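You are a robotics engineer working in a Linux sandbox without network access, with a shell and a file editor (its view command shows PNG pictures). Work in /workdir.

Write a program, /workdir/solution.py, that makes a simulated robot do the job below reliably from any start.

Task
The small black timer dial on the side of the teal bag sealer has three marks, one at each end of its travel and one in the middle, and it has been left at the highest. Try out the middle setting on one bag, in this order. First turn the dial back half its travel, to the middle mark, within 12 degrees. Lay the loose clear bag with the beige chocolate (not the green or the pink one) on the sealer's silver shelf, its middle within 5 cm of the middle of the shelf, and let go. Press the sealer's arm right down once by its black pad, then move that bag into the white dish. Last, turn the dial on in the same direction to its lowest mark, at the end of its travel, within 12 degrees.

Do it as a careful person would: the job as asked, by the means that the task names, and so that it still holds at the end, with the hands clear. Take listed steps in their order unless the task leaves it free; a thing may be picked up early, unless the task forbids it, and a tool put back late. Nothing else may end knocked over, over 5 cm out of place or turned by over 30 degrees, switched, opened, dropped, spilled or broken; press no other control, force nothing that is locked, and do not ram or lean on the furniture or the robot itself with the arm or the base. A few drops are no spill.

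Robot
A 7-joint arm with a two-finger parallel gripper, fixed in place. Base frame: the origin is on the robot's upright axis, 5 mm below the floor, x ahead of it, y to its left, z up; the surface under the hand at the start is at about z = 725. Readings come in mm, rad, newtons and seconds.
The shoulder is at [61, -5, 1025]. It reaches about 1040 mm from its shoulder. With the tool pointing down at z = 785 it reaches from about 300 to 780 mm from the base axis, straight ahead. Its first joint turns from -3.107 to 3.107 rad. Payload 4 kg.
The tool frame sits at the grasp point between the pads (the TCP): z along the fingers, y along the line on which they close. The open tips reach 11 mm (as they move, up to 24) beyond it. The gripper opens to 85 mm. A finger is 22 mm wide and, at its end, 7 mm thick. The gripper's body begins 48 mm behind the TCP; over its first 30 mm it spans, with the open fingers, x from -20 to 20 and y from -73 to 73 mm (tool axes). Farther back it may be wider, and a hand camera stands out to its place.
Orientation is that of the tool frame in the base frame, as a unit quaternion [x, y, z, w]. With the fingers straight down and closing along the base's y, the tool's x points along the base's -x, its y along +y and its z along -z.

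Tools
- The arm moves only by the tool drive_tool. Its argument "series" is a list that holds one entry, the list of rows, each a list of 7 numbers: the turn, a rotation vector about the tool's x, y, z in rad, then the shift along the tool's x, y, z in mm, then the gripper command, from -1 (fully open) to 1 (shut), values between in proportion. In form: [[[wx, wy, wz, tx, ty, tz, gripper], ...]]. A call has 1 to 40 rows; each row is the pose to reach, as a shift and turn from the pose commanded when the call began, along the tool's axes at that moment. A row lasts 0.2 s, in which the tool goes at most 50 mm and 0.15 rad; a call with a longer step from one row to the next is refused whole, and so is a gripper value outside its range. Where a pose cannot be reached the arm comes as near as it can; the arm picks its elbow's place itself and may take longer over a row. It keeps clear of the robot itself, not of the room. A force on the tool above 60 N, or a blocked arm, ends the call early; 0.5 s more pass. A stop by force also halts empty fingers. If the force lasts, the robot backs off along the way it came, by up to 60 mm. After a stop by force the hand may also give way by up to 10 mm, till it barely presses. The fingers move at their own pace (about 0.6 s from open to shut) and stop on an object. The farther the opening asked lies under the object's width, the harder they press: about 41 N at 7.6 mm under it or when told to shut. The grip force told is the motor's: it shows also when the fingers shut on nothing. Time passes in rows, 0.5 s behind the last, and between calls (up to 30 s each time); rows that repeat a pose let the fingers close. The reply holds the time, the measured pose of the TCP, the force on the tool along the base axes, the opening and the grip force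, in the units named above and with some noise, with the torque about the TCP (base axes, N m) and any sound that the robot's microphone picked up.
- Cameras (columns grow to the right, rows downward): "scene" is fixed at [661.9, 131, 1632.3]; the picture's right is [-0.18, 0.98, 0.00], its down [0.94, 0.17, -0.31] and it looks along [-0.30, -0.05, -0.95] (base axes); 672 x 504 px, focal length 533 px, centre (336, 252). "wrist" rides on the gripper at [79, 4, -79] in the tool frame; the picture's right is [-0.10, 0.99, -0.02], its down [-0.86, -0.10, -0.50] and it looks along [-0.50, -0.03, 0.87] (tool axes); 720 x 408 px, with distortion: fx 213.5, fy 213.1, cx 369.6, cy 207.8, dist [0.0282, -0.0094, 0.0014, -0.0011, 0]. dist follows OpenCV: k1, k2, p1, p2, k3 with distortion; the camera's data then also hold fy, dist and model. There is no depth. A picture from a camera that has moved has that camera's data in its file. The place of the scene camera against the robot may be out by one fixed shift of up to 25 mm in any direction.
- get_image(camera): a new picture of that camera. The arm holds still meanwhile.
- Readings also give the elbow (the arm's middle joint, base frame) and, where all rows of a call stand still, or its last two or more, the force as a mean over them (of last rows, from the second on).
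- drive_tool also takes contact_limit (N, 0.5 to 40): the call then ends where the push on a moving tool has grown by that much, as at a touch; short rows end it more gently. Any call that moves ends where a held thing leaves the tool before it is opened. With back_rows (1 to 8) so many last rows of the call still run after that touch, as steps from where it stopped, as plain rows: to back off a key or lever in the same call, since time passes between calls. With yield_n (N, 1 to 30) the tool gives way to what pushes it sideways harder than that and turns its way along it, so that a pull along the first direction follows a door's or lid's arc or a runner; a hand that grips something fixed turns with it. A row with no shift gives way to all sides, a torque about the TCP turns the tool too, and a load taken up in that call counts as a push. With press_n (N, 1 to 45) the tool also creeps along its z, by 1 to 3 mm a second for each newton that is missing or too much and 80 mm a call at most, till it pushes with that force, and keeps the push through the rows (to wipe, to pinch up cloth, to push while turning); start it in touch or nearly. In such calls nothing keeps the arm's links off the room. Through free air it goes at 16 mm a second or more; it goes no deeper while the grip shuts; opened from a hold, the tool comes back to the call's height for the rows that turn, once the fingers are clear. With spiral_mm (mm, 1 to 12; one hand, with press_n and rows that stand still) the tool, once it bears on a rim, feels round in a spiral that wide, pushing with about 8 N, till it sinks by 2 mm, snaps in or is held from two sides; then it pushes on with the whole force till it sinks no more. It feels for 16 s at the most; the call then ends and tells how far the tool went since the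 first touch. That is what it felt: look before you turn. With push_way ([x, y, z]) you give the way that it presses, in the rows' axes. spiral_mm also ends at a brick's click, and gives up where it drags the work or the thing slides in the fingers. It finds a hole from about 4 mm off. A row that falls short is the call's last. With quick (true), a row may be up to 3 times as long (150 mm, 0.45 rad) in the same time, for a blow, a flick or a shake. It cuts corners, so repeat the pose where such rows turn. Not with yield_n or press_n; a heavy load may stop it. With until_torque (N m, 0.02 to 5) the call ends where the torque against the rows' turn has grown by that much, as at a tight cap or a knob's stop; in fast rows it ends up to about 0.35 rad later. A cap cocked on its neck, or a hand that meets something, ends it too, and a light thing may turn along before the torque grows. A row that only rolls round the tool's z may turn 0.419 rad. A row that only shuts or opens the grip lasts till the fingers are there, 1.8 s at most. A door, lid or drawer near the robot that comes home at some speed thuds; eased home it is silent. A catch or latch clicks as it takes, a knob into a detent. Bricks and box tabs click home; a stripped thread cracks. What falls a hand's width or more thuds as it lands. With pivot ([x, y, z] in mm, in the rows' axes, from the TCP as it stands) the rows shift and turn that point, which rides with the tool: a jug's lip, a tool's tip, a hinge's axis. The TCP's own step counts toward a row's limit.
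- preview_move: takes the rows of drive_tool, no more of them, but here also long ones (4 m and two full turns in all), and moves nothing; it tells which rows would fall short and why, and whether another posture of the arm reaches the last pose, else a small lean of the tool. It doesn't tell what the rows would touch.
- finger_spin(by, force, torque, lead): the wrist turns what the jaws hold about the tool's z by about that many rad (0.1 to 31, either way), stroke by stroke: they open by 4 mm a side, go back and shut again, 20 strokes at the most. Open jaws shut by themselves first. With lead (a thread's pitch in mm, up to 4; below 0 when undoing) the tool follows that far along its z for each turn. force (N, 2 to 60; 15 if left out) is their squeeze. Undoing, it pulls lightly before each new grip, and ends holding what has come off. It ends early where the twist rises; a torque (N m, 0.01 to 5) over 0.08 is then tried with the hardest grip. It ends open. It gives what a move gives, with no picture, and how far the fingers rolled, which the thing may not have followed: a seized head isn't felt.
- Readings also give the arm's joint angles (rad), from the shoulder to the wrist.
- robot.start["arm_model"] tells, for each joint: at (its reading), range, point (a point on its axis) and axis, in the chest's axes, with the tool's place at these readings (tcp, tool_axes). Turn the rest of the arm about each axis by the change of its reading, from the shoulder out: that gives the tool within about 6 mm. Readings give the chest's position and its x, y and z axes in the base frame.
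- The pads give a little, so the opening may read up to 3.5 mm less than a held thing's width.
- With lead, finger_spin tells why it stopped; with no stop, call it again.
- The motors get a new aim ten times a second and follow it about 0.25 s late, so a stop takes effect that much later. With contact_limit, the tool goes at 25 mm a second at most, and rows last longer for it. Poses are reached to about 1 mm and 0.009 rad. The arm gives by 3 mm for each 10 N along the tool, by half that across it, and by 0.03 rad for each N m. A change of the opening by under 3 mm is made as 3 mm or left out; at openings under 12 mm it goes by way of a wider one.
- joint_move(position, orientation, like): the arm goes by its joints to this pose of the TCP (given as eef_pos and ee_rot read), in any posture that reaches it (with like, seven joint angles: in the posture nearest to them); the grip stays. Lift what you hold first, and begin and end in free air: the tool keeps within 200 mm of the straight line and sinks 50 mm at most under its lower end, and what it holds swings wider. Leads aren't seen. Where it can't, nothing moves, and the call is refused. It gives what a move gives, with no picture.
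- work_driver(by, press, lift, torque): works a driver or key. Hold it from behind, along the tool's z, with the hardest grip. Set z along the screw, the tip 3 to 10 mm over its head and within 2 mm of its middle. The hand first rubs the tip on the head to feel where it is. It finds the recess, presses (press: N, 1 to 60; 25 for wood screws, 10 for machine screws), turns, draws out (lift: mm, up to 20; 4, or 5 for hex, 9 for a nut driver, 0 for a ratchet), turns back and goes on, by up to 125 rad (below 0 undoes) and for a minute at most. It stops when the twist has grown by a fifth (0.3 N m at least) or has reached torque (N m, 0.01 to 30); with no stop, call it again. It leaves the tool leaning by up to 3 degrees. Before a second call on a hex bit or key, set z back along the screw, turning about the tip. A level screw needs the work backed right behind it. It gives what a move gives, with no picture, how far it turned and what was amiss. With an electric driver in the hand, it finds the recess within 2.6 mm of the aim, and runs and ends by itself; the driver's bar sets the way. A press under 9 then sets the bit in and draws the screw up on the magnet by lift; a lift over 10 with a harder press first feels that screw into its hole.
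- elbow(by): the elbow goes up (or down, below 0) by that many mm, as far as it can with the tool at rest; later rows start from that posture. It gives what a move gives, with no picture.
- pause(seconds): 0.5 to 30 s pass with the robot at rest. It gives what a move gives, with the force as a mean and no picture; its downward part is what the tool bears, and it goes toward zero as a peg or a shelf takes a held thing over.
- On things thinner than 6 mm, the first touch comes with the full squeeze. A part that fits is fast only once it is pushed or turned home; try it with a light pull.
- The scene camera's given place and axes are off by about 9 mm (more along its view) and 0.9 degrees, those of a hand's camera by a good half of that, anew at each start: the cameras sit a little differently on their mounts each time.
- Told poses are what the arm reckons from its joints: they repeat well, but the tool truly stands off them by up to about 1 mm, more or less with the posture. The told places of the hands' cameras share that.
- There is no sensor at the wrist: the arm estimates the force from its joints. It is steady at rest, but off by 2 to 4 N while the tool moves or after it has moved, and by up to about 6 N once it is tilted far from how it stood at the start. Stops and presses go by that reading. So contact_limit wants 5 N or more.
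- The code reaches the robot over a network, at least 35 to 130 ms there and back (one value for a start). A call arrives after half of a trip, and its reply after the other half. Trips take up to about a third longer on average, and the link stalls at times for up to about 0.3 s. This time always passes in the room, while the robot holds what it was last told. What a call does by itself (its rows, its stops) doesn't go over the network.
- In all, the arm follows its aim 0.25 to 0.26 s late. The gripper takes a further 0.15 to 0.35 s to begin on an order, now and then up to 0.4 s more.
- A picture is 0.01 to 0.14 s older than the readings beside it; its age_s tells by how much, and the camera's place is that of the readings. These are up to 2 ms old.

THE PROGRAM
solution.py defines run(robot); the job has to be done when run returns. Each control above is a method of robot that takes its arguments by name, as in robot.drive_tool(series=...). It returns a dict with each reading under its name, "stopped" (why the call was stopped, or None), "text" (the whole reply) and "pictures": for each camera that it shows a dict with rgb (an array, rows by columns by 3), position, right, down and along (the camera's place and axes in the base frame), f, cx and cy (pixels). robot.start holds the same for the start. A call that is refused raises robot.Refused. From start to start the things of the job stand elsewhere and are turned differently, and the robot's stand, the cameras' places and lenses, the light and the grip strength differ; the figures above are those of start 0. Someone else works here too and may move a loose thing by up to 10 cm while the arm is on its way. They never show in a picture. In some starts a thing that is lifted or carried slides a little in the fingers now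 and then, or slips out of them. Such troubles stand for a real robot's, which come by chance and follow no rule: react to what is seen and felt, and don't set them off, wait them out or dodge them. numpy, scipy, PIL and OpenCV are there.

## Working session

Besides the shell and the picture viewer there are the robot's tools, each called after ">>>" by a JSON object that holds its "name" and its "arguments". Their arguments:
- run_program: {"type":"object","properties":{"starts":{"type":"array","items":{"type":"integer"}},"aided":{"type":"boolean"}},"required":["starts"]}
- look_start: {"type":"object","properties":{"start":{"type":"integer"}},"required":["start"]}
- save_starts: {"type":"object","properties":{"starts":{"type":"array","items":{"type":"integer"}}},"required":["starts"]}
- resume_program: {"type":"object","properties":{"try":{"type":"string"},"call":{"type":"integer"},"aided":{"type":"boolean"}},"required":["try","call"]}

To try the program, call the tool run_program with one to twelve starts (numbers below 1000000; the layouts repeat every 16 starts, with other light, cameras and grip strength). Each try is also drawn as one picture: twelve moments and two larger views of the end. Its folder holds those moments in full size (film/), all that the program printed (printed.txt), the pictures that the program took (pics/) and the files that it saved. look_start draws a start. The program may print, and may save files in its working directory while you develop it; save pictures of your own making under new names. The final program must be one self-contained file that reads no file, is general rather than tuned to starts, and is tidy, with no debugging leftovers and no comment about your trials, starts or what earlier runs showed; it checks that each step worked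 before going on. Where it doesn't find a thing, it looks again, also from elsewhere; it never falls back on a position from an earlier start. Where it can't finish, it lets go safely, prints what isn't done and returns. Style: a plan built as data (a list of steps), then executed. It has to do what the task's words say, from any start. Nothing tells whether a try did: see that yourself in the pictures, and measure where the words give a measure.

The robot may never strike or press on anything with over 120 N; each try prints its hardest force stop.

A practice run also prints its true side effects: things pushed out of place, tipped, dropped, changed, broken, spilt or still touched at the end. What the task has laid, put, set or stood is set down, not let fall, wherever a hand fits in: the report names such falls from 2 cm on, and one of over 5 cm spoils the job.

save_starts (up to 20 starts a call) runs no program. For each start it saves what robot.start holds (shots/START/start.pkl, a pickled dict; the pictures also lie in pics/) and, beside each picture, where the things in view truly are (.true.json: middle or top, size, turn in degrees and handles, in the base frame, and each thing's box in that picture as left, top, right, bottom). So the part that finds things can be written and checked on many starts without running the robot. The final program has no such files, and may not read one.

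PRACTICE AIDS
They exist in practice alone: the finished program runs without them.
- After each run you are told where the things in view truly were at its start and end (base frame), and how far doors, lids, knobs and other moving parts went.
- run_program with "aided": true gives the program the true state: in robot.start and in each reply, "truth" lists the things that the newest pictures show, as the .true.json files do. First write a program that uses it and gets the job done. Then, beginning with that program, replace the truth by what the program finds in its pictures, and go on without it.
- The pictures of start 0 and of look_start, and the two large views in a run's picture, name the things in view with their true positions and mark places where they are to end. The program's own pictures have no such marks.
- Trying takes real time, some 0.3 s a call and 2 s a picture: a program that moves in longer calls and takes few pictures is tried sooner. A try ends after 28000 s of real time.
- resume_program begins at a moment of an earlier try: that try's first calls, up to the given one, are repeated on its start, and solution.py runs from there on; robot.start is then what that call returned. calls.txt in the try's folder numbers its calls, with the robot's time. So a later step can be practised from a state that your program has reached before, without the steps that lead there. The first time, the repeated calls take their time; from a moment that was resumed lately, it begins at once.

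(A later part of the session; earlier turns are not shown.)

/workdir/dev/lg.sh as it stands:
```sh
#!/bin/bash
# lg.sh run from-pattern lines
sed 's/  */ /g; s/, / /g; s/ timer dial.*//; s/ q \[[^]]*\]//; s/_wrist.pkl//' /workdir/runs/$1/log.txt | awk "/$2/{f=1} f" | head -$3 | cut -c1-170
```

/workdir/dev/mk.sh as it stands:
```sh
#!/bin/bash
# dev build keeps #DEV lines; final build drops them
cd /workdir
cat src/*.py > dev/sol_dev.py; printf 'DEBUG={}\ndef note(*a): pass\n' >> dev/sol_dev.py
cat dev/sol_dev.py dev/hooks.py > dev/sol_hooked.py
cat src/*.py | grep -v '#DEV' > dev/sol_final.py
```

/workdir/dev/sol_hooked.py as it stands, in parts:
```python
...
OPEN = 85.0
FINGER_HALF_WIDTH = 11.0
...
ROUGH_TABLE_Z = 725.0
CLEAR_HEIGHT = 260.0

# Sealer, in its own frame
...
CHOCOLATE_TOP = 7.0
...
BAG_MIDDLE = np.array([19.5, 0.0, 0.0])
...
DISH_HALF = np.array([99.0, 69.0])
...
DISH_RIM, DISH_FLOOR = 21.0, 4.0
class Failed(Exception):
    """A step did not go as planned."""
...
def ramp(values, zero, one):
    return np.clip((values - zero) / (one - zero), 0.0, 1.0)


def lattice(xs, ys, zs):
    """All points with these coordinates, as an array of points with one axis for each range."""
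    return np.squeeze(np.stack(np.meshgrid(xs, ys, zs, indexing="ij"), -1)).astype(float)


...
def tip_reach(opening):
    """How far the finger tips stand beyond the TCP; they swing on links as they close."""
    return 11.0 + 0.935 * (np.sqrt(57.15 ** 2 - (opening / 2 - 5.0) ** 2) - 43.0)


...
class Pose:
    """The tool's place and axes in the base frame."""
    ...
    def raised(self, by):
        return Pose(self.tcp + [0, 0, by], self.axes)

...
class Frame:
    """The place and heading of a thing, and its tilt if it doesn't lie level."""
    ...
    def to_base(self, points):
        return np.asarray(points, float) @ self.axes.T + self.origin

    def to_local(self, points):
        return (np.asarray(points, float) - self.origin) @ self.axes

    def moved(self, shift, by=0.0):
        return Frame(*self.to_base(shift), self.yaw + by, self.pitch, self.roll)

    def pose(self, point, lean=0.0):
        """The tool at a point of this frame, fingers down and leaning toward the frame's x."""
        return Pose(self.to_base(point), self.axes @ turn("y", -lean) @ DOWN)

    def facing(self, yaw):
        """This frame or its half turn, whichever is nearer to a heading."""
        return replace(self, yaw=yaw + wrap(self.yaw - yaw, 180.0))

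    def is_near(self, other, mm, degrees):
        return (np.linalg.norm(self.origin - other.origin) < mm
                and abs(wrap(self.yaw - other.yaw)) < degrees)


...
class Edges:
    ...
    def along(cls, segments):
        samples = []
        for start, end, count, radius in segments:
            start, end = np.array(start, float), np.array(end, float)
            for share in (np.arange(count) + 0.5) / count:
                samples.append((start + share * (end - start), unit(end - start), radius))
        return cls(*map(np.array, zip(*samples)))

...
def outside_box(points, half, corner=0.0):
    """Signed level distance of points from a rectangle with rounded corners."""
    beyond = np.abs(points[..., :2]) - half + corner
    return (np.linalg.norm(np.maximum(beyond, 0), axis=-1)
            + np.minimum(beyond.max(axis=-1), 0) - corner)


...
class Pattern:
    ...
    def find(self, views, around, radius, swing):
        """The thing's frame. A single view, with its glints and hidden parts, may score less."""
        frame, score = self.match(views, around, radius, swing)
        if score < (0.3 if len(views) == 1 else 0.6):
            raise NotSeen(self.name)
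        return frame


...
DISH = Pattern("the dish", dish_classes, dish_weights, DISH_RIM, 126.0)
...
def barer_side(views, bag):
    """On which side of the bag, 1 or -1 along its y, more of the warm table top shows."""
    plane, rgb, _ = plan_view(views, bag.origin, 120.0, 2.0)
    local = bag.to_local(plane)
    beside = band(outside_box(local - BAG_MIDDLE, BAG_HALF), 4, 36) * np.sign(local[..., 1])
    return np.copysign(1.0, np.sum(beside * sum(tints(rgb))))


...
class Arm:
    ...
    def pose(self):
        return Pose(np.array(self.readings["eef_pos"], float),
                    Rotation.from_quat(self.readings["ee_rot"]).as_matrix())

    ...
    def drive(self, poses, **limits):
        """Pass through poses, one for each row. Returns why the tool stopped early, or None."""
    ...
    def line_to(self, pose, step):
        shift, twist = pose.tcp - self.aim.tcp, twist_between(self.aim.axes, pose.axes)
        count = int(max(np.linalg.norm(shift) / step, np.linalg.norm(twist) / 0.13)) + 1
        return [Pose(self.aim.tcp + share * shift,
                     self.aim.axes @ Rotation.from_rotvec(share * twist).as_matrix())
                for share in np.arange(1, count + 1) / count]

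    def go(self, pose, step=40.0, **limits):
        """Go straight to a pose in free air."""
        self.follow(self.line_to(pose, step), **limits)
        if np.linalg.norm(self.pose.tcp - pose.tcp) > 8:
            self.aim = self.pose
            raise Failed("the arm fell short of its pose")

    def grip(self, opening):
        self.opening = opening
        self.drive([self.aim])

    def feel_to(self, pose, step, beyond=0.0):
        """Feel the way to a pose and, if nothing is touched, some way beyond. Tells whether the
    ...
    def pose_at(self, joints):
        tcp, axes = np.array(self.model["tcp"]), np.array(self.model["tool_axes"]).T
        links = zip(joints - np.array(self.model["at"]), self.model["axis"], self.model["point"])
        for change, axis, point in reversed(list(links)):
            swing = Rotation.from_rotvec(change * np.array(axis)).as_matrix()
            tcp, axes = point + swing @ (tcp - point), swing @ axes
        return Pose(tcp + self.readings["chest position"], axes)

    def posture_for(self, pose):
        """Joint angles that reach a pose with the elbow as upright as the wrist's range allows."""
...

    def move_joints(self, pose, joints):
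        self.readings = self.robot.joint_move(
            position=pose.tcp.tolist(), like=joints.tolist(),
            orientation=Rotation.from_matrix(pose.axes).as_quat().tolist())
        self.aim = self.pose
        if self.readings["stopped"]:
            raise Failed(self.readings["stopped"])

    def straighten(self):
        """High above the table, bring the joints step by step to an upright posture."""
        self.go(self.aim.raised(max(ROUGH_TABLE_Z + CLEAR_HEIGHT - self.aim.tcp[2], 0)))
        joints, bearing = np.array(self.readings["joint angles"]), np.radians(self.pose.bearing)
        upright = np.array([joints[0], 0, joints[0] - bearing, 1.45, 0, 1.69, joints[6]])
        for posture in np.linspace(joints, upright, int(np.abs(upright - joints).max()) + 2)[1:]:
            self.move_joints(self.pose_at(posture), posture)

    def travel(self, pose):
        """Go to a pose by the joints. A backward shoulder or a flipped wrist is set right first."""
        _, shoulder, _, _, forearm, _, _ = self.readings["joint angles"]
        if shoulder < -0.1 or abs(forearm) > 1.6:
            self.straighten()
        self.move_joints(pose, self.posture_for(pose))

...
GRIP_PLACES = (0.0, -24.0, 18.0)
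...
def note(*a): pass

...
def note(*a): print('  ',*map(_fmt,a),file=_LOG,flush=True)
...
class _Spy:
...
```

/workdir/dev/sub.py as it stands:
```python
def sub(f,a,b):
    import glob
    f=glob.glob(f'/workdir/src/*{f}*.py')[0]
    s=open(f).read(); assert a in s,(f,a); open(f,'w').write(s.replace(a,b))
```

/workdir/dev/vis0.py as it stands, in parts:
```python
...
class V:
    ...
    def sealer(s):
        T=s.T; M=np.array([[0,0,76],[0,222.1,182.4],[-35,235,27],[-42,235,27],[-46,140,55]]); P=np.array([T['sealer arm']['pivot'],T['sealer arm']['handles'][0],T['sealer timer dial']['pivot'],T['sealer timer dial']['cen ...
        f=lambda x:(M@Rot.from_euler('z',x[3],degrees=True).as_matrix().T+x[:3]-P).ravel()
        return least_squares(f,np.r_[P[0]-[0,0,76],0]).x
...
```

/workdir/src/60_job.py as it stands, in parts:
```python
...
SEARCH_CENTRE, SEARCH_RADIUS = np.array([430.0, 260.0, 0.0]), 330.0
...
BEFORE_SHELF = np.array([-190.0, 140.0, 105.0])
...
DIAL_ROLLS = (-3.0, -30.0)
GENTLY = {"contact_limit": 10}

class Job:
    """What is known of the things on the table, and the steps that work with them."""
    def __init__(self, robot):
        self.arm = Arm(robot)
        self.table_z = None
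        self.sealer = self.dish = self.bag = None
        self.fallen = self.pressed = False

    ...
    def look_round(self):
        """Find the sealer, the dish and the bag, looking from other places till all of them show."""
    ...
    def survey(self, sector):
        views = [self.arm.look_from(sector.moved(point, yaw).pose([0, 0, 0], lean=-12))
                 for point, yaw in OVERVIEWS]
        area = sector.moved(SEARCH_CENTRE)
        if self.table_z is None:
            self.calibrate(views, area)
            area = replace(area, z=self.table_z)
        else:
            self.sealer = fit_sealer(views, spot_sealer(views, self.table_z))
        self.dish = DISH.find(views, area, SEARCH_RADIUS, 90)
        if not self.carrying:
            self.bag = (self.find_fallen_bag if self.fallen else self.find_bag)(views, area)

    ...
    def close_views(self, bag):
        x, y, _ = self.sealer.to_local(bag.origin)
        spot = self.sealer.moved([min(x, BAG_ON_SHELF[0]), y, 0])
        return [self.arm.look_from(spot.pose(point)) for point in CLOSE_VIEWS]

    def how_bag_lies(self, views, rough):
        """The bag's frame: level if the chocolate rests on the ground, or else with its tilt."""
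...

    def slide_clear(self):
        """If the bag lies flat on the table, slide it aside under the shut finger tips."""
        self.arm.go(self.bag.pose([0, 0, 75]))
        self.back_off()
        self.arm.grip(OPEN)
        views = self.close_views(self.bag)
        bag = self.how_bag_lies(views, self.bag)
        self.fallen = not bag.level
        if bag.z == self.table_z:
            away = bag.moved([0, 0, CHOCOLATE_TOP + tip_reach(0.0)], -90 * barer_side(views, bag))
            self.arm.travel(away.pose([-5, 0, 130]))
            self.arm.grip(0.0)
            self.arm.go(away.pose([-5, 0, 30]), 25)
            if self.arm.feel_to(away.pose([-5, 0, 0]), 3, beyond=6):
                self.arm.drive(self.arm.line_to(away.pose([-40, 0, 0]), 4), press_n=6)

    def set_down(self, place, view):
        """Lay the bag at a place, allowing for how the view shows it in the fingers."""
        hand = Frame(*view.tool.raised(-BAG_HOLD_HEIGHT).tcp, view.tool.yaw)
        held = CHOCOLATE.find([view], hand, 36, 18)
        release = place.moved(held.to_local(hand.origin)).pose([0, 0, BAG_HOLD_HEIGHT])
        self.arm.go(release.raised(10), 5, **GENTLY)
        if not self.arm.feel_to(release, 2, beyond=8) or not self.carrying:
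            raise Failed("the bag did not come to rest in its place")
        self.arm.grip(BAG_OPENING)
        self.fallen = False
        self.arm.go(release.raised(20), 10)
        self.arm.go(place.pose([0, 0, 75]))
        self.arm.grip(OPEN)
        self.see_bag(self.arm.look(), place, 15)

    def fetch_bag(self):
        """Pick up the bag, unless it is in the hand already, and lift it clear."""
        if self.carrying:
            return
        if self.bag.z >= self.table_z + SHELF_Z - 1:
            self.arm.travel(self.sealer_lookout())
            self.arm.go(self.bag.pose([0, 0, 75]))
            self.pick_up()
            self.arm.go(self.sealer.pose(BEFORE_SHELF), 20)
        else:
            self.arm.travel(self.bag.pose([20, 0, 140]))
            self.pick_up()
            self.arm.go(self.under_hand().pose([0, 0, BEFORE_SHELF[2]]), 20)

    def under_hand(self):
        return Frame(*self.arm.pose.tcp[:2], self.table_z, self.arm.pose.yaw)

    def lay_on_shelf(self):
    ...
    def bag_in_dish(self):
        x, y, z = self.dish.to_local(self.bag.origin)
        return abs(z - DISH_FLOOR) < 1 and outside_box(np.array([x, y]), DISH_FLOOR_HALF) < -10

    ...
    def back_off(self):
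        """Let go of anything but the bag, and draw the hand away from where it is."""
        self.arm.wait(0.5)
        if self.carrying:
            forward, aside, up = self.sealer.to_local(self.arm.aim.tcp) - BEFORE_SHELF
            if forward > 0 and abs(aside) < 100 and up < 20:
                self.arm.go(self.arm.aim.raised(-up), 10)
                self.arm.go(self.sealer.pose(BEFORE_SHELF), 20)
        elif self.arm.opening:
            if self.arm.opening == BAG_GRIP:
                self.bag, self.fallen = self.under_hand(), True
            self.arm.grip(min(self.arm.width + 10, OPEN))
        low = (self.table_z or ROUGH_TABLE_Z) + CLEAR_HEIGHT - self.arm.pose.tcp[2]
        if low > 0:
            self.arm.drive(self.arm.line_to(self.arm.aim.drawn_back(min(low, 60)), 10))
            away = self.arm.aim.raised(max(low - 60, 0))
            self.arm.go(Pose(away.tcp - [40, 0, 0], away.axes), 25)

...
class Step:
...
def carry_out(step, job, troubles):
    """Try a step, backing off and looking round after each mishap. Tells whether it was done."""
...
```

```bash
cd /workdir; sed 's/  */ /g; s/, / /g; s/ timer dial.*//; s/ F \[[^]]*\]//' runs/014_start3/log.txt | grep -v pause | tail -12 | cut -c1-150; grep -n "q \[" runs/014_start3/log.txt | grep "fetch_bag\|put_in" | sed 's/  */ /g; s/, / /g; s/ bag \[.*//; s/ F \[[^]]*\]//' | tail -14;  dev/lg.sh 014_start8 34_close 26 | grep -v "PIC\|choc"; grep -h "joint t" runs/011_start*/log.txt | awk '$4<8' | sed 's/  */ /g; s/, / /g; s/ bag \[.*//; s/ F \[[^]]*\]//' | head -8
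```

```text
 touch -6.1
pick_up drive t 350.9 [467.6 153.9 754.0] w 59.9 0.0 q [ 0.5 0.7 -0.1 2.3 2.2 0.5 0.5] bag [488.0 155.0 754.0] 5.0 27
pick_up drive t 352.6 [467.4 153.8 755.1] w 39.5 23.7 q [ 0.5 0.7 -0.1 2.3 2.2 0.5 0.5] bag [488.0 155.0 754.0] 5.0 27
pick_up drive t 353.8 [468.1 154.1 765.3] w 39.2 23.5 q [ 0.5 0.7 -0.1 2.3 2.1 0.4 0.5] bag [489.0 155.0 764.0] 5.0 27
fetch_bag drive t 356.1 [467.7 154.1 828.9] w 39.2 23.7 q [ 0.9 0.7 0.9 1.9 2.4 -0.9 0.3] bag [485.0 155.0 818.0] 2.0 6
put_in_dish drive t 357.6 [467.8 153.6 985.4] w 39.2 23.1 q [ 1.1 0.5 1.1 1.6 2.7 -1.3 0.1] bag [485.0 155.0 975.0] 3.0 6
put_in_dish joint t 362.0 [717.9 253.6 1254.5] w 38.9 20.4 q [ 1. 0.3 0.9 1.6 1.8 -0.3 0.1] bag [734.0 244.0 1260.0] 18.0 84
survey drive t 363.8 [717.9 253.7 1254.6] w 38.9 20.8 q [ 1. 0.3 0.9 1.6 1.8 -0.3 0.1] bag [734.0 244.0 1260.0] 18.0 84
survey drive t 365.6 [717.9 253.7 1254.6] w 38.9 20.5 q [ 1. 0.3 0.9 1.6 1.8 -0.3 0.1] bag [734.0 244.0 1260.0] 18.0 84
survey drive t 367.4 [717.9 253.7 1254.6] w 38.9 20.1 q [ 1. 0.3 0.9 1.6 1.8 -0.3 0.1] bag [734.0 244.0 1260.0] 18.0 84
survey drive t 369.2 [717.9 253.7 1254.6] w 38.9 21.1 q [ 1. 0.3 0.9 1.6 1.8 -0.3 0.1] bag [734.0 244.0 1260.0] 18.0 84
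give_up drive t 371.1 [717.9 253.7 1254.6] w 38.9 20.9 q [ 1. 0.3 0.9 1.6 1.8 -0.3 0.1] bag [734.0 244.0 1260.0] 18.0 84
190:fetch_bag joint t 239.3 [432.8 162.9 872.9] w 85.1 0.1 q [ 0.7 0.4 -0. 2.3 1.4 0.5 1.2]
202:fetch_bag drive t 253.1 [480.8 152.1 791.5] w 39.2 25.2 q [ 1. 0.7 0.8 2.2 2. -0.3 0.7]
203:fetch_bag drive t 254.3 [480.6 151.7 791.4] w 38.4 36.0 q [ 1. 0.7 0.8 2.2 2. -0.3 0.7]
204:fetch_bag pause t 255.9 [480.6 151.7 791.5] w 38.4 36.0 q [ 1. 0.7 0.8 2.2 2. -0.3 0.7]
205:fetch_bag drive t 257.0 [480.6 151.7 791.5] w 45.9 0.0 q [ 1. 0.7 0.8 2.2 2. -0.3 0.7]
206:fetch_bag drive t 258.2 [480.6 151.7 791.5] w 33.9 0.0 q [ 1. 0.7 0.8 2.2 2. -0.3 0.7]
237:fetch_bag joint t 300.6 [449.6 173.1 876.0] w 84.8 0.1 q [ 0.7 0.4 -0. 2.1 0.8 0.6 1.8]
249:fetch_bag drive t 312.5 [483.1 151.4 805.1] w 39.2 25.8 q [ 0.1 0.7 -0.5 2. 0.8 0.6 2. ]
250:fetch_bag drive t 314.0 [483.2 151.4 805.1] w 46.5 0.0 q [ 0.1 0.7 -0.4 2. 0.8 0.6 2. ]
251:fetch_bag drive t 315.1 [483.2 151.5 805.1] w 34.4 0.2 q [ 0.1 0.7 -0.4 2. 0.8 0.6 2. ]
278:fetch_bag joint t 342.8 [424.5 165.0 873.3] w 84.8 0.0 q [ 0.7 0.3 -0. 2.3 1.2 0.4 1.4]
290:fetch_bag drive t 356.1 [467.7 154.1 828.9] w 39.2 23.7 q [ 0.9 0.7 0.9 1.9 2.4 -0.9 0.3]
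291:put_in_dish drive t 357.6 [467.8 153.6 985.4] w 39.2 23.1 q [ 1.1 0.5 1.1 1.6 2.7 -1.3 0.1]
292:put_in_dish joint t 362.0 [717.9 253.6 1254.5] w 38.9 20.4 q [ 1. 0.3 0.9 1.6 1.8 -0.3 0.1]
survey joint t 3.6 [383.3 10.7 1174.4] w 85.0 0.1 q [ 1.9 0. 2. 1.4 -0. 1.7 2.6]
survey joint t 4.0 [400.0 150.0 1059.9] w 85.1 0.1 q [ 0.3 0.3 -0. 1.5 -0.1 1.6 2.7]
survey joint t 6.1 [349.7 340.2 1039.9] w 85.1 0.0 q [ 0.8 0.5 -0. 1.3 -0.1 1.6 2.7]
survey joint t 4.3 [400.2 150.0 1059.8] w 85.3 0.1 q [ 0.3 0.3 -0. 1.5 -0.1 1.6 2.7]
survey joint t 6.4 [349.8 340.8 1039.7] w 85.3 0.1 q [ 0.8 0.5 0. 1.3 -0.1 1.6 2.7]
survey joint t 3.3 [400.1 149.4 1059.8] w 85.0 0.1 q [ 0.3 0.3 -0. 1.5 -0.1 1.6 2.7]
survey joint t 5.5 [350.0 340.5 1040.2] w 85.0 0.1 q [ 0.8 0.5 0. 1.3 -0.1 1.6 2.7]
survey joint t 7.7 [480.2 299.9 1019.7] w 85.0 0.1 q [ 0.5 0.6 0.1 1.1 -0.2 1.6 2.2]
```

```bash
cd /workdir/dev; python3 - <<'E'
from sub import sub
s=open('../src/50_arm.py').read()
a=s.index('    def move_joints(')
s=s[:a]+'''    def move_joints(self, pose, joints):
        """Go to a pose in about this posture or, if there is no way to that, in any other."""
        goal = {"position": pose.tcp.tolist(),
                "orientation": Rotation.from_matrix(pose.axes).as_quat().tolist()}
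        try:
            self.readings = self.robot.joint_move(**goal, like=joints.tolist())
        except self.robot.Refused:
            note('refused',joints)  #DEV
            self.readings = self.robot.joint_move(**goal)
        self.aim = self.pose
        if self.readings["stopped"]:
            raise Failed(self.readings["stopped"])

    def travel(self, pose):
        """Go to a pose by the joints. A shoulder that leans backward is first set upright."""
        base, shoulder, *_, roll = self.readings["joint angles"]
        if shoulder < -0.1:
            upright = np.array([base, 0, base - np.radians(self.pose.bearing), 1.45, 0, 1.69, roll])
            self.move_joints(self.pose_at(upright), upright)
        self.move_joints(pose, self.posture_for(pose))

'''
open('../src/50_arm.py','w').write(s)
sub('head','CLEAR_HEIGHT = 260.0\n','')
sub('job','GENTLY = ','CLEAR_HEIGHT = 260.0\nGENTLY = ')
sub('job','''            self.arm.go(self.under_hand().pose([0, 0, BEFORE_SHELF[2]]), 20)

    def under_hand(self):
        return Frame(*self.arm.pose.tcp[:2], self.table_z, self.arm.pose.yaw)
''','''            self.arm.go(self.arm.aim.raised(65), 20)
''')
sub('job','''                self.bag, self.fallen = self.under_hand(), True
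''','''                self.bag = Frame(*self.arm.pose.tcp[:2], self.table_z, self.arm.pose.yaw)
                self.fallen = True
''')
s=open('../src/60_job.py').read()
a=s.index('    def slide_clear('); b=s.index('    def set_down')
s=s[:a]+'''    def slide_clear(self):
        """Slide a bag that lies flat away from what hems it in, under the shut finger tips.
        In the dish this is left undone once the dish has shifted, lest it be dragged along."""
        self.back_off()
        self.arm.grip(OPEN)
        views = self.close_views(self.bag)
        self.bag = self.how_bag_lies(views, self.bag)
        if self.bag.z == self.table_z:
            side = barer_side(views, self.bag)
        elif self.bag_in_dish() and self.dish.is_near(self.dish_at_first.facing(self.dish.yaw), 18, 15):
            side = np.copysign(1.0, self.bag.to_local(self.dish.origin)[1])
        else:
            self.fallen = not self.bag.level
            return
        top = self.bag.moved([5, 5 * side, CHOCOLATE_TOP + tip_reach(0.0)], -90 * side)
        self.arm.travel(top.pose([0, 0, 130]))
        self.arm.grip(0.0)
        self.arm.go(top.pose([0, 0, 30]), 25)
        if self.arm.feel_to(top.pose([0, 0, 0]), 3, beyond=6):
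            self.arm.drive(self.arm.line_to(top.pose([-27, 0, 0]), 4), press_n=5)

'''+s[b:]
open('../src/60_job.py','w').write(s)
sub('job','self.sealer = self.dish = self.bag = None','self.sealer = self.dish = self.dish_at_first = self.bag = None')
sub('job','''        self.dish = DISH.find(views, area, SEARCH_RADIUS, 90)
''','''        self.dish = DISH.find(views, area, SEARCH_RADIUS, 90)
        self.dish_at_first = (self.dish_at_first or self.dish).facing(self.dish.yaw)
''')
sub('job','self.dish_at_first.facing(self.dish.yaw), 18','self.dish_at_first, 18')
E
cd ..; dev/mk.sh; cat > dev/droptest3.py <<'E'

# ---- development only: the bag pushed against the dish's wall, from inside and outside
def run(robot):
    s=_Spy(robot); job=Job(s); job.look_round(); T=(Failed,s.Refused); arm=job.arm
    rng=np.random.default_rng(int(robot.start['pictures']['wrist']['rgb'].sum()))
    sc=Job.slide_clear
    def slide_clear(self):
        c=lambda:np.array([_T[k]['centre'][:2] for k in('filled almond bag','white serving dish')])
        a=c(); sc(self); print(' slid',*np.linalg.norm(c()-a,axis=1).round())
    Job.slide_clear=slide_clear
    home=job.bag
    for k in range(3):
        if not carry_out(Step('',Job.fetch_bag,tries=4),job,T): break
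        if k!=1:
            place=job.dish.moved([0,0,DISH_FLOOR]).facing(job.sealer.yaw-60).moved(-BAG_MIDDLE); side=rng.choice([-1,1]); d=36
        else:
            place=min((job.dish.moved(p,y).facing(0) for p,y in(([0,69+46,0],0),([0,-69-46,0],0),([145,0,0],90),([-145,0,0],90))),key=lambda f:np.linalg.norm(f.origin-home.origin)).moved(-BAG_MIDDLE)
            side=np.sign(place.to_local(job.dish.origin)[1]); d=32
        try:
            arm.travel(place.pose([0,0,100])); arm.go(place.pose([0,0,24]),10); arm.grip(44); arm.go(place.pose([0,side*d,24]) if 0 else place.pose([0,0,60]),10)
            arm.grip(0); arm.go(place.pose([15,-side*40,60])); arm.go(place.pose([15,-side*40,26.5]),8); arm.go(place.pose([15,side*(d-29),26.5]),5); arm.go(arm.aim.raised(60),20)
        except T as e: print('!',str(e)[:40])
        job.bag=place; job.fallen=k!=1; print('pushed',k)
        if not carry_out(Step('',Job.recover,tries=1),job,T): break
    else:
        carry_out(Step('',Job.put_in_dish,tries=4),job,T)
    print('t',s.last['time'],'Fmax %.0f'%s.fmax)
E
cat dev/sol_hooked.py dev/droptest3.py > solution.py
```

```text
(no output)
```

>>> {"name": "run_program", "arguments": {"starts": [8,13,15], "aided": true}}

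```text
start 8: the program ran to its end; ended at 239 s after 164 calls; force stops 1, the hardest at 60 N; side effects: none; picture: runs/015_start8/film.png
truly, at the start (base frame, mm): sealer timer dial middle [630.0, 323.0, 753.0], turned to 50.0 degrees (shut -50.0, open 50.0); filled almond bag middle [441.0, 368.0, 730.0], turned -66.0 degrees; sealer shelf top [636.0, 228.0, 781.0], turned -84.0 degrees; sealer arm middle [681.0, 232.0, 855.0], turned to -20.0 degrees (shut -20.0, open 0.0); white dish top [403.0, 201.0, 730.0], turned 68.0 degrees; print key middle [530.0, 487.0, 768.0], slid to -0.0 (shut 0.0, open 3.0); clear key middle [563.0, 477.0, 768.0], slid to -0.0 (shut 0.0, open 3.0); pouch key middle [560.0, 512.0, 768.0], slid to -0.0 (shut 0.0, open 3.0); white serving dish middle [403.0, 201.0, 737.0], turned 68.0 degrees; cake key middle [595.0, 481.0, 768.0], slid to -0.0 (shut 0.0, open 3.0); stick key middle [591.0, 515.0, 768.0], slid to -0.0 (shut 0.0, open 3.0); tin key middle [556.0, 547.0, 768.0], slid to -0.0 (shut 0.0, open 3.0); filled matcha bag middle [323.0, 521.0, 730.0], turned -80.0 degrees; bar key middle [588.0, 550.0, 768.0], slid to -0.0 (shut 0.0, open 3.0); till middle [609.0, 557.0, 770.0], turned -84.0 degrees; bag sealer middle [638.0, 218.0, 772.0], turned -84.0 degrees
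truly, at the end (base frame, mm): sealer timer dial middle [630.0, 323.0, 753.0], turned to 50.0 degrees (shut -50.0, open 50.0); filled almond bag middle [451.0, 326.0, 730.0], turned -110.0 degrees; sealer shelf top [636.0, 228.0, 781.0], turned -84.0 degrees; sealer arm middle [681.0, 232.0, 855.0], turned to -20.0 degrees (shut -20.0, open 0.0); white dish top [425.0, 246.0, 731.0], turned 70.0 degrees; white serving dish middle [425.0, 246.0, 738.0], turned 70.0 degrees; print key middle [530.0, 487.0, 768.0], slid to -0.0 (shut 0.0, open 3.0); clear key middle [563.0, 477.0, 768.0], slid to -0.0 (shut 0.0, open 3.0); cake key middle [595.0, 481.0, 768.0], slid to -0.0 (shut 0.0, open 3.0); pouch key middle [560.0, 512.0, 768.0], slid to -0.0 (shut 0.0, open 3.0); filled matcha bag middle [323.0, 521.0, 730.0], turned -80.0 degrees; stick key middle [591.0, 515.0, 768.0], slid to -0.0 (shut 0.0, open 3.0); tin key middle [556.0, 547.0, 768.0], slid to -0.0 (shut 0.0, open 3.0); bag sealer middle [638.0, 218.0, 772.0], turned -84.0 degrees; bar key middle [588.0, 550.0, 768.0], slid to -0.0 (shut 0.0, open 3.0); till middle [609.0, 557.0, 770.0], turned -84.0 degrees
truly, parts that move: sealer timer dial turns from -50 (shut) to 50 (open) degrees: 50 at the start, 50 to 50 on the way, 50 at the end; sealer arm turns from -20 (shut) to 0 (open) degrees: -20 at the start, -20 to -20 on the way, -20 at the end; print key slides from 0 (shut) to 3 (open) mm: -0 at the start, -0 to -0 on the way, -0 at the end; clear key slides from 0 (shut) to 3 (open) mm: -0 at the start, -0 to -0 on the way, -0 at the end; pouch key slides from 0 (shut) to 3 (open) mm: -0 at the start, -0 to -0 on the way, -0 at the end; cake key slides from 0 (shut) to 3 (open) mm: -0 at the start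, -0 to -0 on the way, -0 at the end; stick key slides from 0 (shut) to 3 (open) mm: -0 at the start, -0 to -0 on the way, -0 at the end; tin key slides from 0 (shut) to 3 (open) mm: -0 at the start, -0 to -0 on the way, -0 at the end
! stopped in row 3: the held thing left th
pushed 0
pushed 1
While trying to : the fingers missed the bag
While trying to : the fingers missed the bag
While trying to : the fingers missed the bag
While trying to : the fingers missed the bag
t 239.2 Fmax 12

start 13: the program ran to its end; ended at 57 s after 32 calls; force stops 0; side effects: open bag is still touched; picture: runs/015_start13/film.png
truly, at the start (base frame, mm): sealer timer dial middle [683.0, 234.0, 745.0], turned to 50.0 degrees (shut -50.0, open 50.0); filled almond bag middle [368.0, 344.0, 722.0], turned 128.0 degrees; sealer shelf top [670.0, 140.0, 773.0], turned -95.0 degrees; sealer arm middle [716.0, 135.0, 846.0], turned to -20.0 degrees (shut -20.0, open 0.0); white dish top [391.0, 151.0, 722.0], turned -94.0 degrees; cash box lid middle [482.0, -75.0, 804.0], turned to -0.0 degrees (shut 0.0, open 110.0); cash box key middle [418.0, -78.0, 804.0], turned to 0.0 degrees (shut 90.0, open 0.0); white serving dish middle [391.0, 151.0, 729.0], turned -94.0 degrees; bag sealer middle [670.0, 130.0, 764.0], turned -95.0 degrees; cash box middle [484.0, -75.0, 753.0], turned -90.0 degrees; print key middle [614.0, 414.0, 760.0], slid to -0.0 (shut 0.0, open 3.0); clear key middle [645.0, 398.0, 760.0], slid to -0.0 (shut 0.0, open 3.0)
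truly, at the end (base frame, mm): sealer timer dial middle [683.0, 234.0, 745.0], turned to 50.0 degrees (shut -50.0, open 50.0); filled almond bag middle [363.0, 106.0, 946.0], turned -94.0 degrees; sealer shelf top [670.0, 140.0, 773.0], turned -95.0 degrees; sealer arm middle [716.0, 135.0, 846.0], turned to -20.0 degrees (shut -20.0, open 0.0); white dish top [391.0, 154.0, 722.0], turned -94.0 degrees; white serving dish middle [391.0, 154.0, 729.0], turned -94.0 degrees; cash box key middle [418.0, -78.0, 804.0], turned to 0.0 degrees (shut 90.0, open 0.0); cash box lid middle [482.0, -75.0, 804.0], turned to -0.0 degrees (shut 0.0, open 110.0); cash box middle [484.0, -75.0, 753.0], turned -90.0 degrees; bag sealer middle [670.0, 130.0, 764.0], turned -95.0 degrees
truly, parts that move: sealer timer dial turns from -50 (shut) to 50 (open) degrees: 50 at the start, 50 to 50 on the way, 50 at the end; sealer arm turns from -20 (shut) to 0 (open) degrees: -20 at the start, -20 to -20 on the way, -20 at the end; cash box lid turns from 0 (shut) to 110 (open) degrees: -0 at the start, -0 to -0 on the way, -0 at the end; cash box key turns from 90 (shut) to 0 (open) degrees: 0 at the start, 0 to 0 on the way, 0 at the end; print key slides from 0 (shut) to 3 (open) mm: -0 at the start, -0 to -0 on the way, -0 at the end; clear key slides from 0 (shut) to 3 (open) mm: -0 at the start, -0 to -0 on the way, -0 at the end; pouch key slides from 0 (shut) to 3 (open) mm: -0 at the start, -0 to -0 on the way, -0 at the end; tin key slides from 0 (shut) to 3 (open) mm: -0 at the start, -0 to -0 on the way, -0 at the end
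! the arm fell short of its pose
pushed 0
While trying to : the arm fell short of its pose
t 56.9 Fmax 28

start 15: the program ran to its end; ended at 445 s after 260 calls; force stops 0; side effects: none; picture: runs/015_start15/film.png
truly, at the start (base frame, mm): sealer timer dial middle [683.0, 163.0, 757.0], turned to 50.0 degrees (shut -50.0, open 50.0); filled almond bag middle [416.0, 311.0, 734.0], turned 89.0 degrees; sealer shelf top [672.0, 68.0, 785.0], turned -94.0 degrees; sealer arm middle [718.0, 65.0, 859.0], turned to -20.0 degrees (shut -20.0, open 0.0); white dish top [446.0, 112.0, 734.0], turned -177.0 degrees
truly, at the end (base frame, mm): sealer timer dial middle [683.0, 163.0, 757.0], turned to 50.0 degrees (shut -50.0, open 50.0); filled almond bag middle [432.0, 110.0, 738.0], turned -177.0 degrees; sealer shelf top [672.0, 68.0, 785.0], turned -94.0 degrees; sealer arm middle [718.0, 65.0, 859.0], turned to -20.0 degrees (shut -20.0, open 0.0); white dish top [430.0, 111.0, 734.0], turned -177.0 degrees; white serving dish middle [430.0, 111.0, 741.0], turned -177.0 degrees; cash box key middle [444.0, -77.0, 816.0], turned to 0.0 degrees (shut 90.0, open 0.0); cash box lid middle [474.0, -134.0, 816.0], turned to -0.0 degrees (shut 0.0, open 110.0); print key middle [611.0, 341.0, 772.0], slid to -0.0 (shut 0.0, open 3.0); cash box middle [475.0, -136.0, 765.0], turned -156.0 degrees; filled matcha bag middle [412.0, 393.0, 734.0], turned -92.0 degrees; clear key middle [642.0, 326.0, 772.0], slid to -0.0 (shut 0.0, open 3.0); bag sealer middle [672.0, 58.0, 776.0], turned -94.0 degrees; cake key middle [674.0, 324.0, 772.0], slid to -0.0 (shut 0.0, open 3.0); pouch key middle [645.0, 361.0, 772.0], slid to -0.0 (shut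 0.0, open 3.0); stick key middle [677.0, 359.0, 772.0], slid to -0.0 (shut 0.0, open 3.0)
truly, parts that move: sealer timer dial turns from -50 (shut) to 50 (open) degrees: 50 at the start, 50 to 50 on the way, 50 at the end; sealer arm turns from -20 (shut) to 0 (open) degrees: -20 at the start, -20 to -20 on the way, -20 at the end; cash box key turns from 90 (shut) to 0 (open) degrees: 0 at the start, 0 to 0 on the way, 0 at the end; cash box lid turns from 0 (shut) to 110 (open) degrees: -0 at the start, -0 to -0 on the way, -0 at the end; print key slides from 0 (shut) to 3 (open) mm: -0 at the start, -0 to -0 on the way, -0 at the end; clear key slides from 0 (shut) to 3 (open) mm: -0 at the start, -0 to -0 on the way, -0 at the end; pouch key slides from 0 (shut) to 3 (open) mm: -0 at the start, -0 to -0 on the way, -0 at the end; cake key slides from 0 (shut) to 3 (open) mm: -0 at the start, -0 to -0 on the way, -0 at the end
While trying to : stopped in row 4: the held thing left the tool; the commanded pose is now the measured one
pushed 0
 slid 24.0 0.0
While trying to : there was no room for the fingers
! stopped in row 3: the held thing left th
pushed 1
pushed 2
 slid 25.0 0.0
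While trying to : there was no room for the fingers
t 444.9 Fmax 8
```

```bash
cd /workdir; dev/lg.sh 015_start8 06_strad 200 | grep -v "survey\|fit \|outline\|close_v\|back_off\|the dish" | cut -c1-140 | head -64; grep -B3 -A1 -m1 "left the tool" runs/015_start15/log.txt | sed 's/ q \[[^]]*\]//; s/ timer dial.*//' | cut -c1-200
```

```text
PIC 06_straddle_bag bag [441.0 368.0 730.0] 24.0 0
 the bag 0.84 (422.0 360.0 726.0 23.0) off [ 0.9 -0.4] 0
straddle_bag drive t 25.6 [420.2 359.3 744.5] F [-0.2 -0.5 2.6] w 60.4 0.3 stopped in row 10: the force on the tool changed b bag [441.0 368
 touch -0.3
pick_up drive t 26.4 [420.2 359.4 745.5] F [0.0 -0.5 1.2] w 60.4 0.0 bag [441.0 368.0 730.0] 24.0 0
pick_up drive t 28.6 [420.5 360.1 748.1] F [-0.8 -0.6 6.1] w 40.9 20.7 bag [441.0 369.0 730.0] 23.0 0
pick_up drive t 29.8 [421.2 359.3 757.8] F [-1.0 -0.2 -0.9] w 40.3 19.4 bag [441.0 368.0 740.0] 23.0 0
fetch_bag drive t 31.2 [420.5 359.4 823.0] F [-0.6 0.2 -0.9] w 40.3 20.7 bag [441.0 368.0 805.0] 23.0 0
 joint t 33.6 [383.6 208.4 829.9] F [0.8 0.5 0.1] w 40.3 19.6 bag [404.0 201.0 812.0] -22.0 0
 drive t 35.8 [382.8 209.1 753.8] F [-0.6 0.7 1.8] w 40.3 19.7 bag [403.0 201.0 736.0] -22.0 0
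 drive t 37.4 [383.3 209.9 755.4] F [-0.4 0.9 4.0] w 46.5 4.6 bag [403.0 201.0 736.0] -22.0 4
 drive t 38.2 [382.8 209.4 772.6] F [-0.5 -0.2 -1.1] w 44.9 0.0 stopped in row 3: the held thing left the tool; th bag [402.0 199.0 734.0] -
look_round drive t 46.1 [343.5 209.0 986.6] F [-1.2 0.1 -0.2] w 85.1 0.0 bag [402.0 199.0 734.0] -22.0 0
 the chocolate 0.13 (554.6 227.9 781.0 -84.5) off [-39.4 7.8] -90
 the chocolate 0.85 (381.5 206.0 730.0 -22.0) off [-20.8 -1.9] 0
 lean 0.63 [383.1 206.2 731.6 -22.4 -0.3 -0.6]
 lean 0.44 [392.7 203.6 730.2 164.8 -18.9 -4.8]
fetch_bag joint t 64.2 [401.5 198.4 870.2] F [0.5 -2.0 0.0] w 85.1 0.0 bag [402.0 199.0 734.0] -22.0 0
PIC 13_pick_up bag [402.0 199.0 734.0] -22.0 0
 the chocolate 0.56 (382.1 206.2 730.0 -22.4) off [-0.9 -0.4] 0
pick_up drive t 65.8 [401.5 198.2 870.2] F [0.6 -1.9 0.2] w 60.4 0.2 bag [402.0 199.0 734.0] -22.0 0
straddle_bag drive t 67.2 [382.2 206.3 788.4] F [1.3 -0.9 1.2] w 60.4 0.0 bag [402.0 199.0 734.0] -22.0 0
straddle_bag drive t 69.4 [383.1 206.6 760.8] F [0.8 -0.4 0.8] w 60.4 0.2 bag [402.0 199.0 734.0] -22.0 0
 touch -0.0
PIC 14_straddle_bag bag [402.0 199.0 734.0] -22.0 0
 the chocolate 0.86 (383.1 206.2 730.0 -21.4) off [0.9 0.4] 1
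straddle_bag drive t 72.1 [383.2 206.9 748.6] F [0.5 -0.5 1.5] w 60.4 0.1 stopped in row 10: the force on the tool changed b bag [402.0 199.
 touch -0.2
pick_up drive t 72.9 [383.2 206.8 749.7] F [0.6 -1.0 -0.1] w 60.4 0.0 bag [402.0 199.0 734.0] -22.0 0
pick_up drive t 75.2 [383.8 206.7 752.4] F [2.0 -0.7 4.7] w 40.9 20.9 bag [403.0 199.0 734.0] -22.0 0
pick_up drive t 76.4 [382.7 206.1 761.6] F [1.1 -1.1 -2.4] w 40.9 19.5 bag [402.0 199.0 743.0] -22.0 0
fetch_bag drive t 77.8 [382.7 206.3 827.2] F [-0.1 0.0 -2.0] w 40.9 19.8 bag [402.0 199.0 809.0] -22.0 0
 joint t 79.5 [426.6 313.9 825.7] F [-0.3 -1.3 -0.4] w 40.9 20.1 bag [446.0 307.0 807.0] -22.0 0
 drive t 81.7 [426.5 313.9 750.3] F [0.5 0.3 0.5] w 40.9 19.7 bag [446.0 307.0 732.0] -22.0 0
 drive t 83.2 [426.6 314.7 751.4] F [-1.0 1.4 2.6] w 45.2 4.6 bag [446.0 306.0 732.0] -22.0 5
 drive t 84.7 [426.7 313.5 786.8] F [0.5 0.1 -0.1] w 43.6 0.0 bag [445.0 304.0 730.0] -22.0 0
 drive t 86.1 [426.7 313.6 786.6] F [0.5 0.3 0.1] w 0.0 27.7 bag [445.0 304.0 730.0] -22.0 0
 drive t 87.1 [455.4 344.9 785.9] F [-0.4 -0.8 -0.1] w 0.0 27.7 bag [445.0 304.0 730.0] -22.0 0
 drive t 88.7 [455.9 345.2 752.4] F [-0.8 -0.2 1.3] w 0.0 27.5 bag [445.0 304.0 730.0] -22.0 0
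 drive t 91.9 [438.8 305.5 752.6] F [0.3 0.7 1.2] w 0.0 28.0 bag [434.0 278.0 735.0] -22.0 18
 drive t 93.3 [438.9 305.2 812.5] F [0.4 0.4 -0.6] w 0.0 27.9 bag [434.0 277.0 730.0] -22.0 0
look_round drive t 100.3 [398.9 305.4 986.2] F [0.7 -0.6 -0.1] w 85.1 0.1 bag [434.0 277.0 730.0] -22.0 0
 the chocolate 0.13 (555.1 227.9 781.0 -84.5) off [-39.4 7.8] -90
 the chocolate 0.53 (459.0 274.5 730.0 -22.0) off [25.1 95.3] 0
 the bag 0.71 (415.0 286.0 726.0 -22.0) off [-15. 26.] -22
fetch_bag joint t 112.5 [433.7 279.0 865.8] F [0.9 0.5 1.3] w 85.1 0.0 bag [434.0 277.0 730.0] -22.0 0
PIC 18_pick_up bag [434.0 277.0 730.0] -22.0 0
 the bag 0.58 (415.0 285.0 726.0 -21.0) off [ 0.4 -0.9] 1
pick_up drive t 114.1 [434.0 278.9 866.1] F [1.0 0.4 1.4] w 60.4 0.1 bag [434.0 277.0 730.0] -22.0 0
straddle_bag drive t 115.5 [414.2 285.3 784.3] F [0.4 -0.3 1.2] w 60.4 0.0 bag [434.0 277.0 730.0] -22.0 0
straddle_bag drive t 117.8 [414.6 284.6 757.2] F [0.9 -0.2 1.1] w 60.4 0.1 bag [434.0 277.0 730.0] -22.0 0
 touch 0.4
PIC 19_straddle_bag bag [434.0 277.0 730.0] -22.0 0
 the bag 0.77 (415.0 285.0 726.0 -22.0) off [0. 0.] -1
straddle_bag drive t 120.4 [414.9 285.0 748.4] F [-0.6 0.3 1.4] w 60.4 0.6 stopped in row 8: the force on the tool changed by bag [434.0 277
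 touch 3.6
pick_up drive t 121.2 [414.8 284.8 749.7] F [-0.4 -0.1 -0.1] w 60.4 0.1 bag [434.0 277.0 730.0] -22.0 0
pick_up drive t 122.4 [417.0 286.7 756.8] F [-0.2 0.4 -0.2] w 39.9 0.5 stopped in row 1: the force on the tool passed its bag [441.0 293.0 7
pick_up drive t 123.6 [417.0 287.3 769.0] F [0.8 -0.8 -1.0] w 34.0 0.1 bag [441.0 293.0 730.0] -21.0 0
look_round drive t 132.0 [375.6 287.0 986.5] F [-0.3 1.0 0.1] w 85.1 0.0 bag [441.0 293.0 730.0] -21.0 0
 the chocolate 0.11 (643.7 245.0 781.0 8.5) off [50.8 16.2] 3
 the chocolate 0.58 (466.0 290.0 730.0 -20.0) off [25.3 93.2] 1
 the bag 0.67 (422.0 302.0 726.0 -21.0) off [-8. 42.] -21
 lean 0.50 [422.1 301.2 727.5 -21.9 -0.8 -4.3]
pick_up drive t 32.8 [437.5, 311.6, 750.7] F [1.4, -0.7, -0.3] w 60.5 0.0  bag [416.0, 311.0, 734.0] 179.0 0
pick_up drive t 35.0 [438.6, 313.2, 753.6] F [0.3, 1.3, 5.6] w 39.7 20.6  bag [417.0, 313.0, 734.0] 179.0 0
pick_up drive t 36.2 [438.3, 311.9, 762.8] F [0.3, 0.0, 0.0] w 39.7 19.5  bag [417.0, 312.0, 744.0] 179.0 0
fetch_bag drive t 37.5 [438.1, 312.3, 827.2] F [-1.0, -0.9, 0.5] w 33.9 0.1 stopped in row 4: the held thing left the tool; th bag [416.0, 315.0, 734.0] 184.0 0
back_off pause t 38.6 [438.2, 312.4, 827.4] F [-1.1, -0.9, 0.7] w 33.9 0.0  bag [416.0, 315.0, 734.0] 184.0 0
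```

```bash
cd /workdir; sed 's/  */ /g; s/, / /g; s/ timer dial.*//' runs/015_start13/log.txt | tail -11 | cut -c1-170;  dev/lg.sh 015_start15 "t 12[0-9]" 200 | grep -A16 -m1 "slide_clear joint" | cut -c1-150
```

```text
fetch_bag drive t 34.4 [383.4 356.8 815.0] F [0.6 0.0 -1.6] w 40.0 24.4 q [ 0.8 0.7 -0. 1.7 0. 0.8 -0.2] bag [367.0 344.0 797.0] 219.0 0
 joint t 43.2 [370.0 150.5 820.5] F [0.2 -1.0 -1.7] w 40.0 24.6 q [ 0.4 0.5 -0. 2.2 -0. 0.5 2.6] bag [390.0 149.0 802.0] -4.0 1
 drive t 45.3 [369.9 150.0 744.5] F [1.0 0.6 0.7] w 40.0 24.3 q [ 0.4 0.7 -0. 2.2 0. 0.3 2.6] bag [390.0 149.0 726.0] -4.0 0
 drive t 46.5 [369.9 149.9 744.5] F [0.5 0.0 0.0] w 45.2 5.1 q [ 0.4 0.7 -0. 2.2 0. 0.3 2.6] bag [390.0 149.0 726.0] -4.0 0
 drive t 47.8 [369.7 150.2 780.8] F [-0.1 -0.2 -0.6] w 45.2 4.5 q [ 0.5 0.6 0. 2.2 -0. 0.4 2.6] bag [389.0 149.0 762.0] -4.0 0
 drive t 49.3 [370.2 150.4 780.7] F [0.3 -1.5 -0.7] w 39.2 35.8 q [0.5 0.6 0. 2.2 0. 0.4 2.6] bag [390.0 149.0 761.0] -4.0 0
 drive t 50.2 [382.6 108.9 780.3] F [0.8 -0.7 -0.9] w 39.2 34.9 q [ 0.3 0.6 -0. 2.2 0. 0.4 2.7] bag [402.0 108.0 761.0] -4.0 0
 drive t 51.8 [384.1 107.9 758.1] F [-1.2 -3.6 26.8] w 39.2 36.1 q [0.3 0.6 0. 2.2 0.1 0.3 2.7] bag [404.0 106.0 739.0] -4.0 1
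back_off pause t 52.8 [384.1 108.0 758.1] F [-1.2 -3.9 27.8] w 39.2 35.6 q [0.3 0.6 0. 2.2 0.1 0.3 2.7] bag [404.0 106.0 739.0] -4.0 1
back_off drive t 54.8 [382.6 109.7 807.6] F [0.5 -2.5 -1.1] w 39.2 35.4 q [ 0.3 0.5 -0. 2.2 0.1 0.5 2.7] bag [402.0 108.0 788.0] -4.0 0
back_off drive t 56.9 [342.6 107.1 965.9] F [-0.3 0.0 -1.9] w 39.2 35.5 q [ 0.3 0.1 -0.1 2. 0. 1. 2.7] bag [363.0 106.0 946.0] -4.0 0
slide_clear joint t 187.3 [414.8 123.8 896.0] F [-0.3 0.9 -0.5] w 84.8 0.0 bag [410.0 109.0 738.0] -87.0 0
slide_clear drive t 188.9 [414.8 123.7 895.9] F [-0.6 0.8 -0.2] w 0.0 33.3 bag [410.0 109.0 738.0] -87.0 0
slide_clear drive t 190.6 [414.3 122.7 795.5] F [-0.5 0.0 0.5] w 0.0 32.8 bag [410.0 109.0 738.0] -87.0 0
slide_clear drive t 193.8 [415.2 123.1 766.4] F [0.7 -0.8 2.0] w 0.0 32.6 stopped in row 13: the force on the tool changed b bag [410.0 109.0 738.0] -
 touch 0.4
slide_clear drive t 195.8 [441.4 124.3 765.8] F [-1.7 -0.1 6.4] w 0.0 30.7 bag [434.0 110.0 738.0] -86.0 0
back_off pause t 196.9 [441.4 124.3 765.8] F [-1.6 -0.2 6.0] w 0.0 30.5 bag [434.0 110.0 738.0] -86.0 0
back_off drive t 198.9 [441.2 124.0 824.3] F [0.9 1.0 0.6] w 0.0 32.5 bag [434.0 110.0 738.0] -86.0 0
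back_off drive t 201.0 [400.8 125.2 989.5] F [1.0 -1.1 0.4] w 0.0 33.2 bag [434.0 110.0 738.0] -86.0 0
look_round drive t 202.6 [400.4 124.3 989.4] F [1.2 -0.7 0.3] w 85.1 0.0 bag [434.0 110.0 738.0] -86.0 0
survey joint t 212.0 [399.9 150.2 1065.7] F [1.8 0.1 -2.0] w 85.1 0.0 bag [434.0 110.0 738.0] -86.0 0
PIC 28_survey bag [434.0 110.0 738.0] -86.0 0
survey joint t 214.2 [350.2 340.1 1045.5] F [1.1 -0.9 -1.2] w 85.1 0.0 bag [434.0 110.0 738.0] -86.0 0
PIC 29_survey bag [434.0 110.0 738.0] -86.0 0
survey joint t 216.6 [480.1 299.8 1026.2] F [-0.1 0.1 0.6] w 85.1 0.0 bag [434.0 110.0 738.0] -86.0 0
PIC 30_survey bag [434.0 110.0 738.0] -86.0 0
 fit 0.82 n 252 (707.7 -74.3 731.0 -4.1)
```

```bash
cd /workdir/dev; python3 - <<'E'
from sub import sub
sub('arm','''            self.aim = self.pose
            raise Failed("the arm fell short of its pose")''','''            raise Failed("the arm fell short of its pose")''')
sub('job','''            self.arm.go(Pose(away.tcp - [40, 0, 0], away.axes), 25)''','''            self.arm.drive(self.arm.line_to(Pose(away.tcp - [40, 0, 0], away.axes), 25))''')
sub('job','''        if not any(self.straddle_bag(along) for along in GRIP_PLACES):''','''        if not any(self.straddle_bag(along) for along in GRIP_PLACES if self.clear_of_dish(along)):''')
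sub('job','''    def straddle_bag(self, along):''','''    def clear_of_dish(self, along):
        """Whether the fingers can close at this place along the bag and miss the dish's wall."""
        way = lattice([along - FINGER_HALF_WIDTH, along + FINGER_HALF_WIDTH], range(-36, 37, 4), 0)
        way = self.dish.to_local(self.bag.to_base(way))
        out = outside_box(way, DISH_HALF, DISH_CORNER)
        return not np.any((out < 1) & (DISH_RIM * ramp(out, -15, -3) > way[..., 2] + 6))

    def straddle_bag(self, along):''')
sub('head','''DISH_RIM, DISH_FLOOR = 21.0, 4.0''','''DISH_RIM, DISH_FLOOR, DISH_CORNER = 21.0, 4.0, 20.0''')
sub('dish','DISH_HALF, corner=20)','DISH_HALF, DISH_CORNER)')
E
cd ..; dev/mk.sh; sed -i 's/arm.grip(44)/arm.grip(54)/' dev/droptest3.py; cat dev/sol_hooked.py dev/droptest3.py > solution.py
```

```text
(no output)
```

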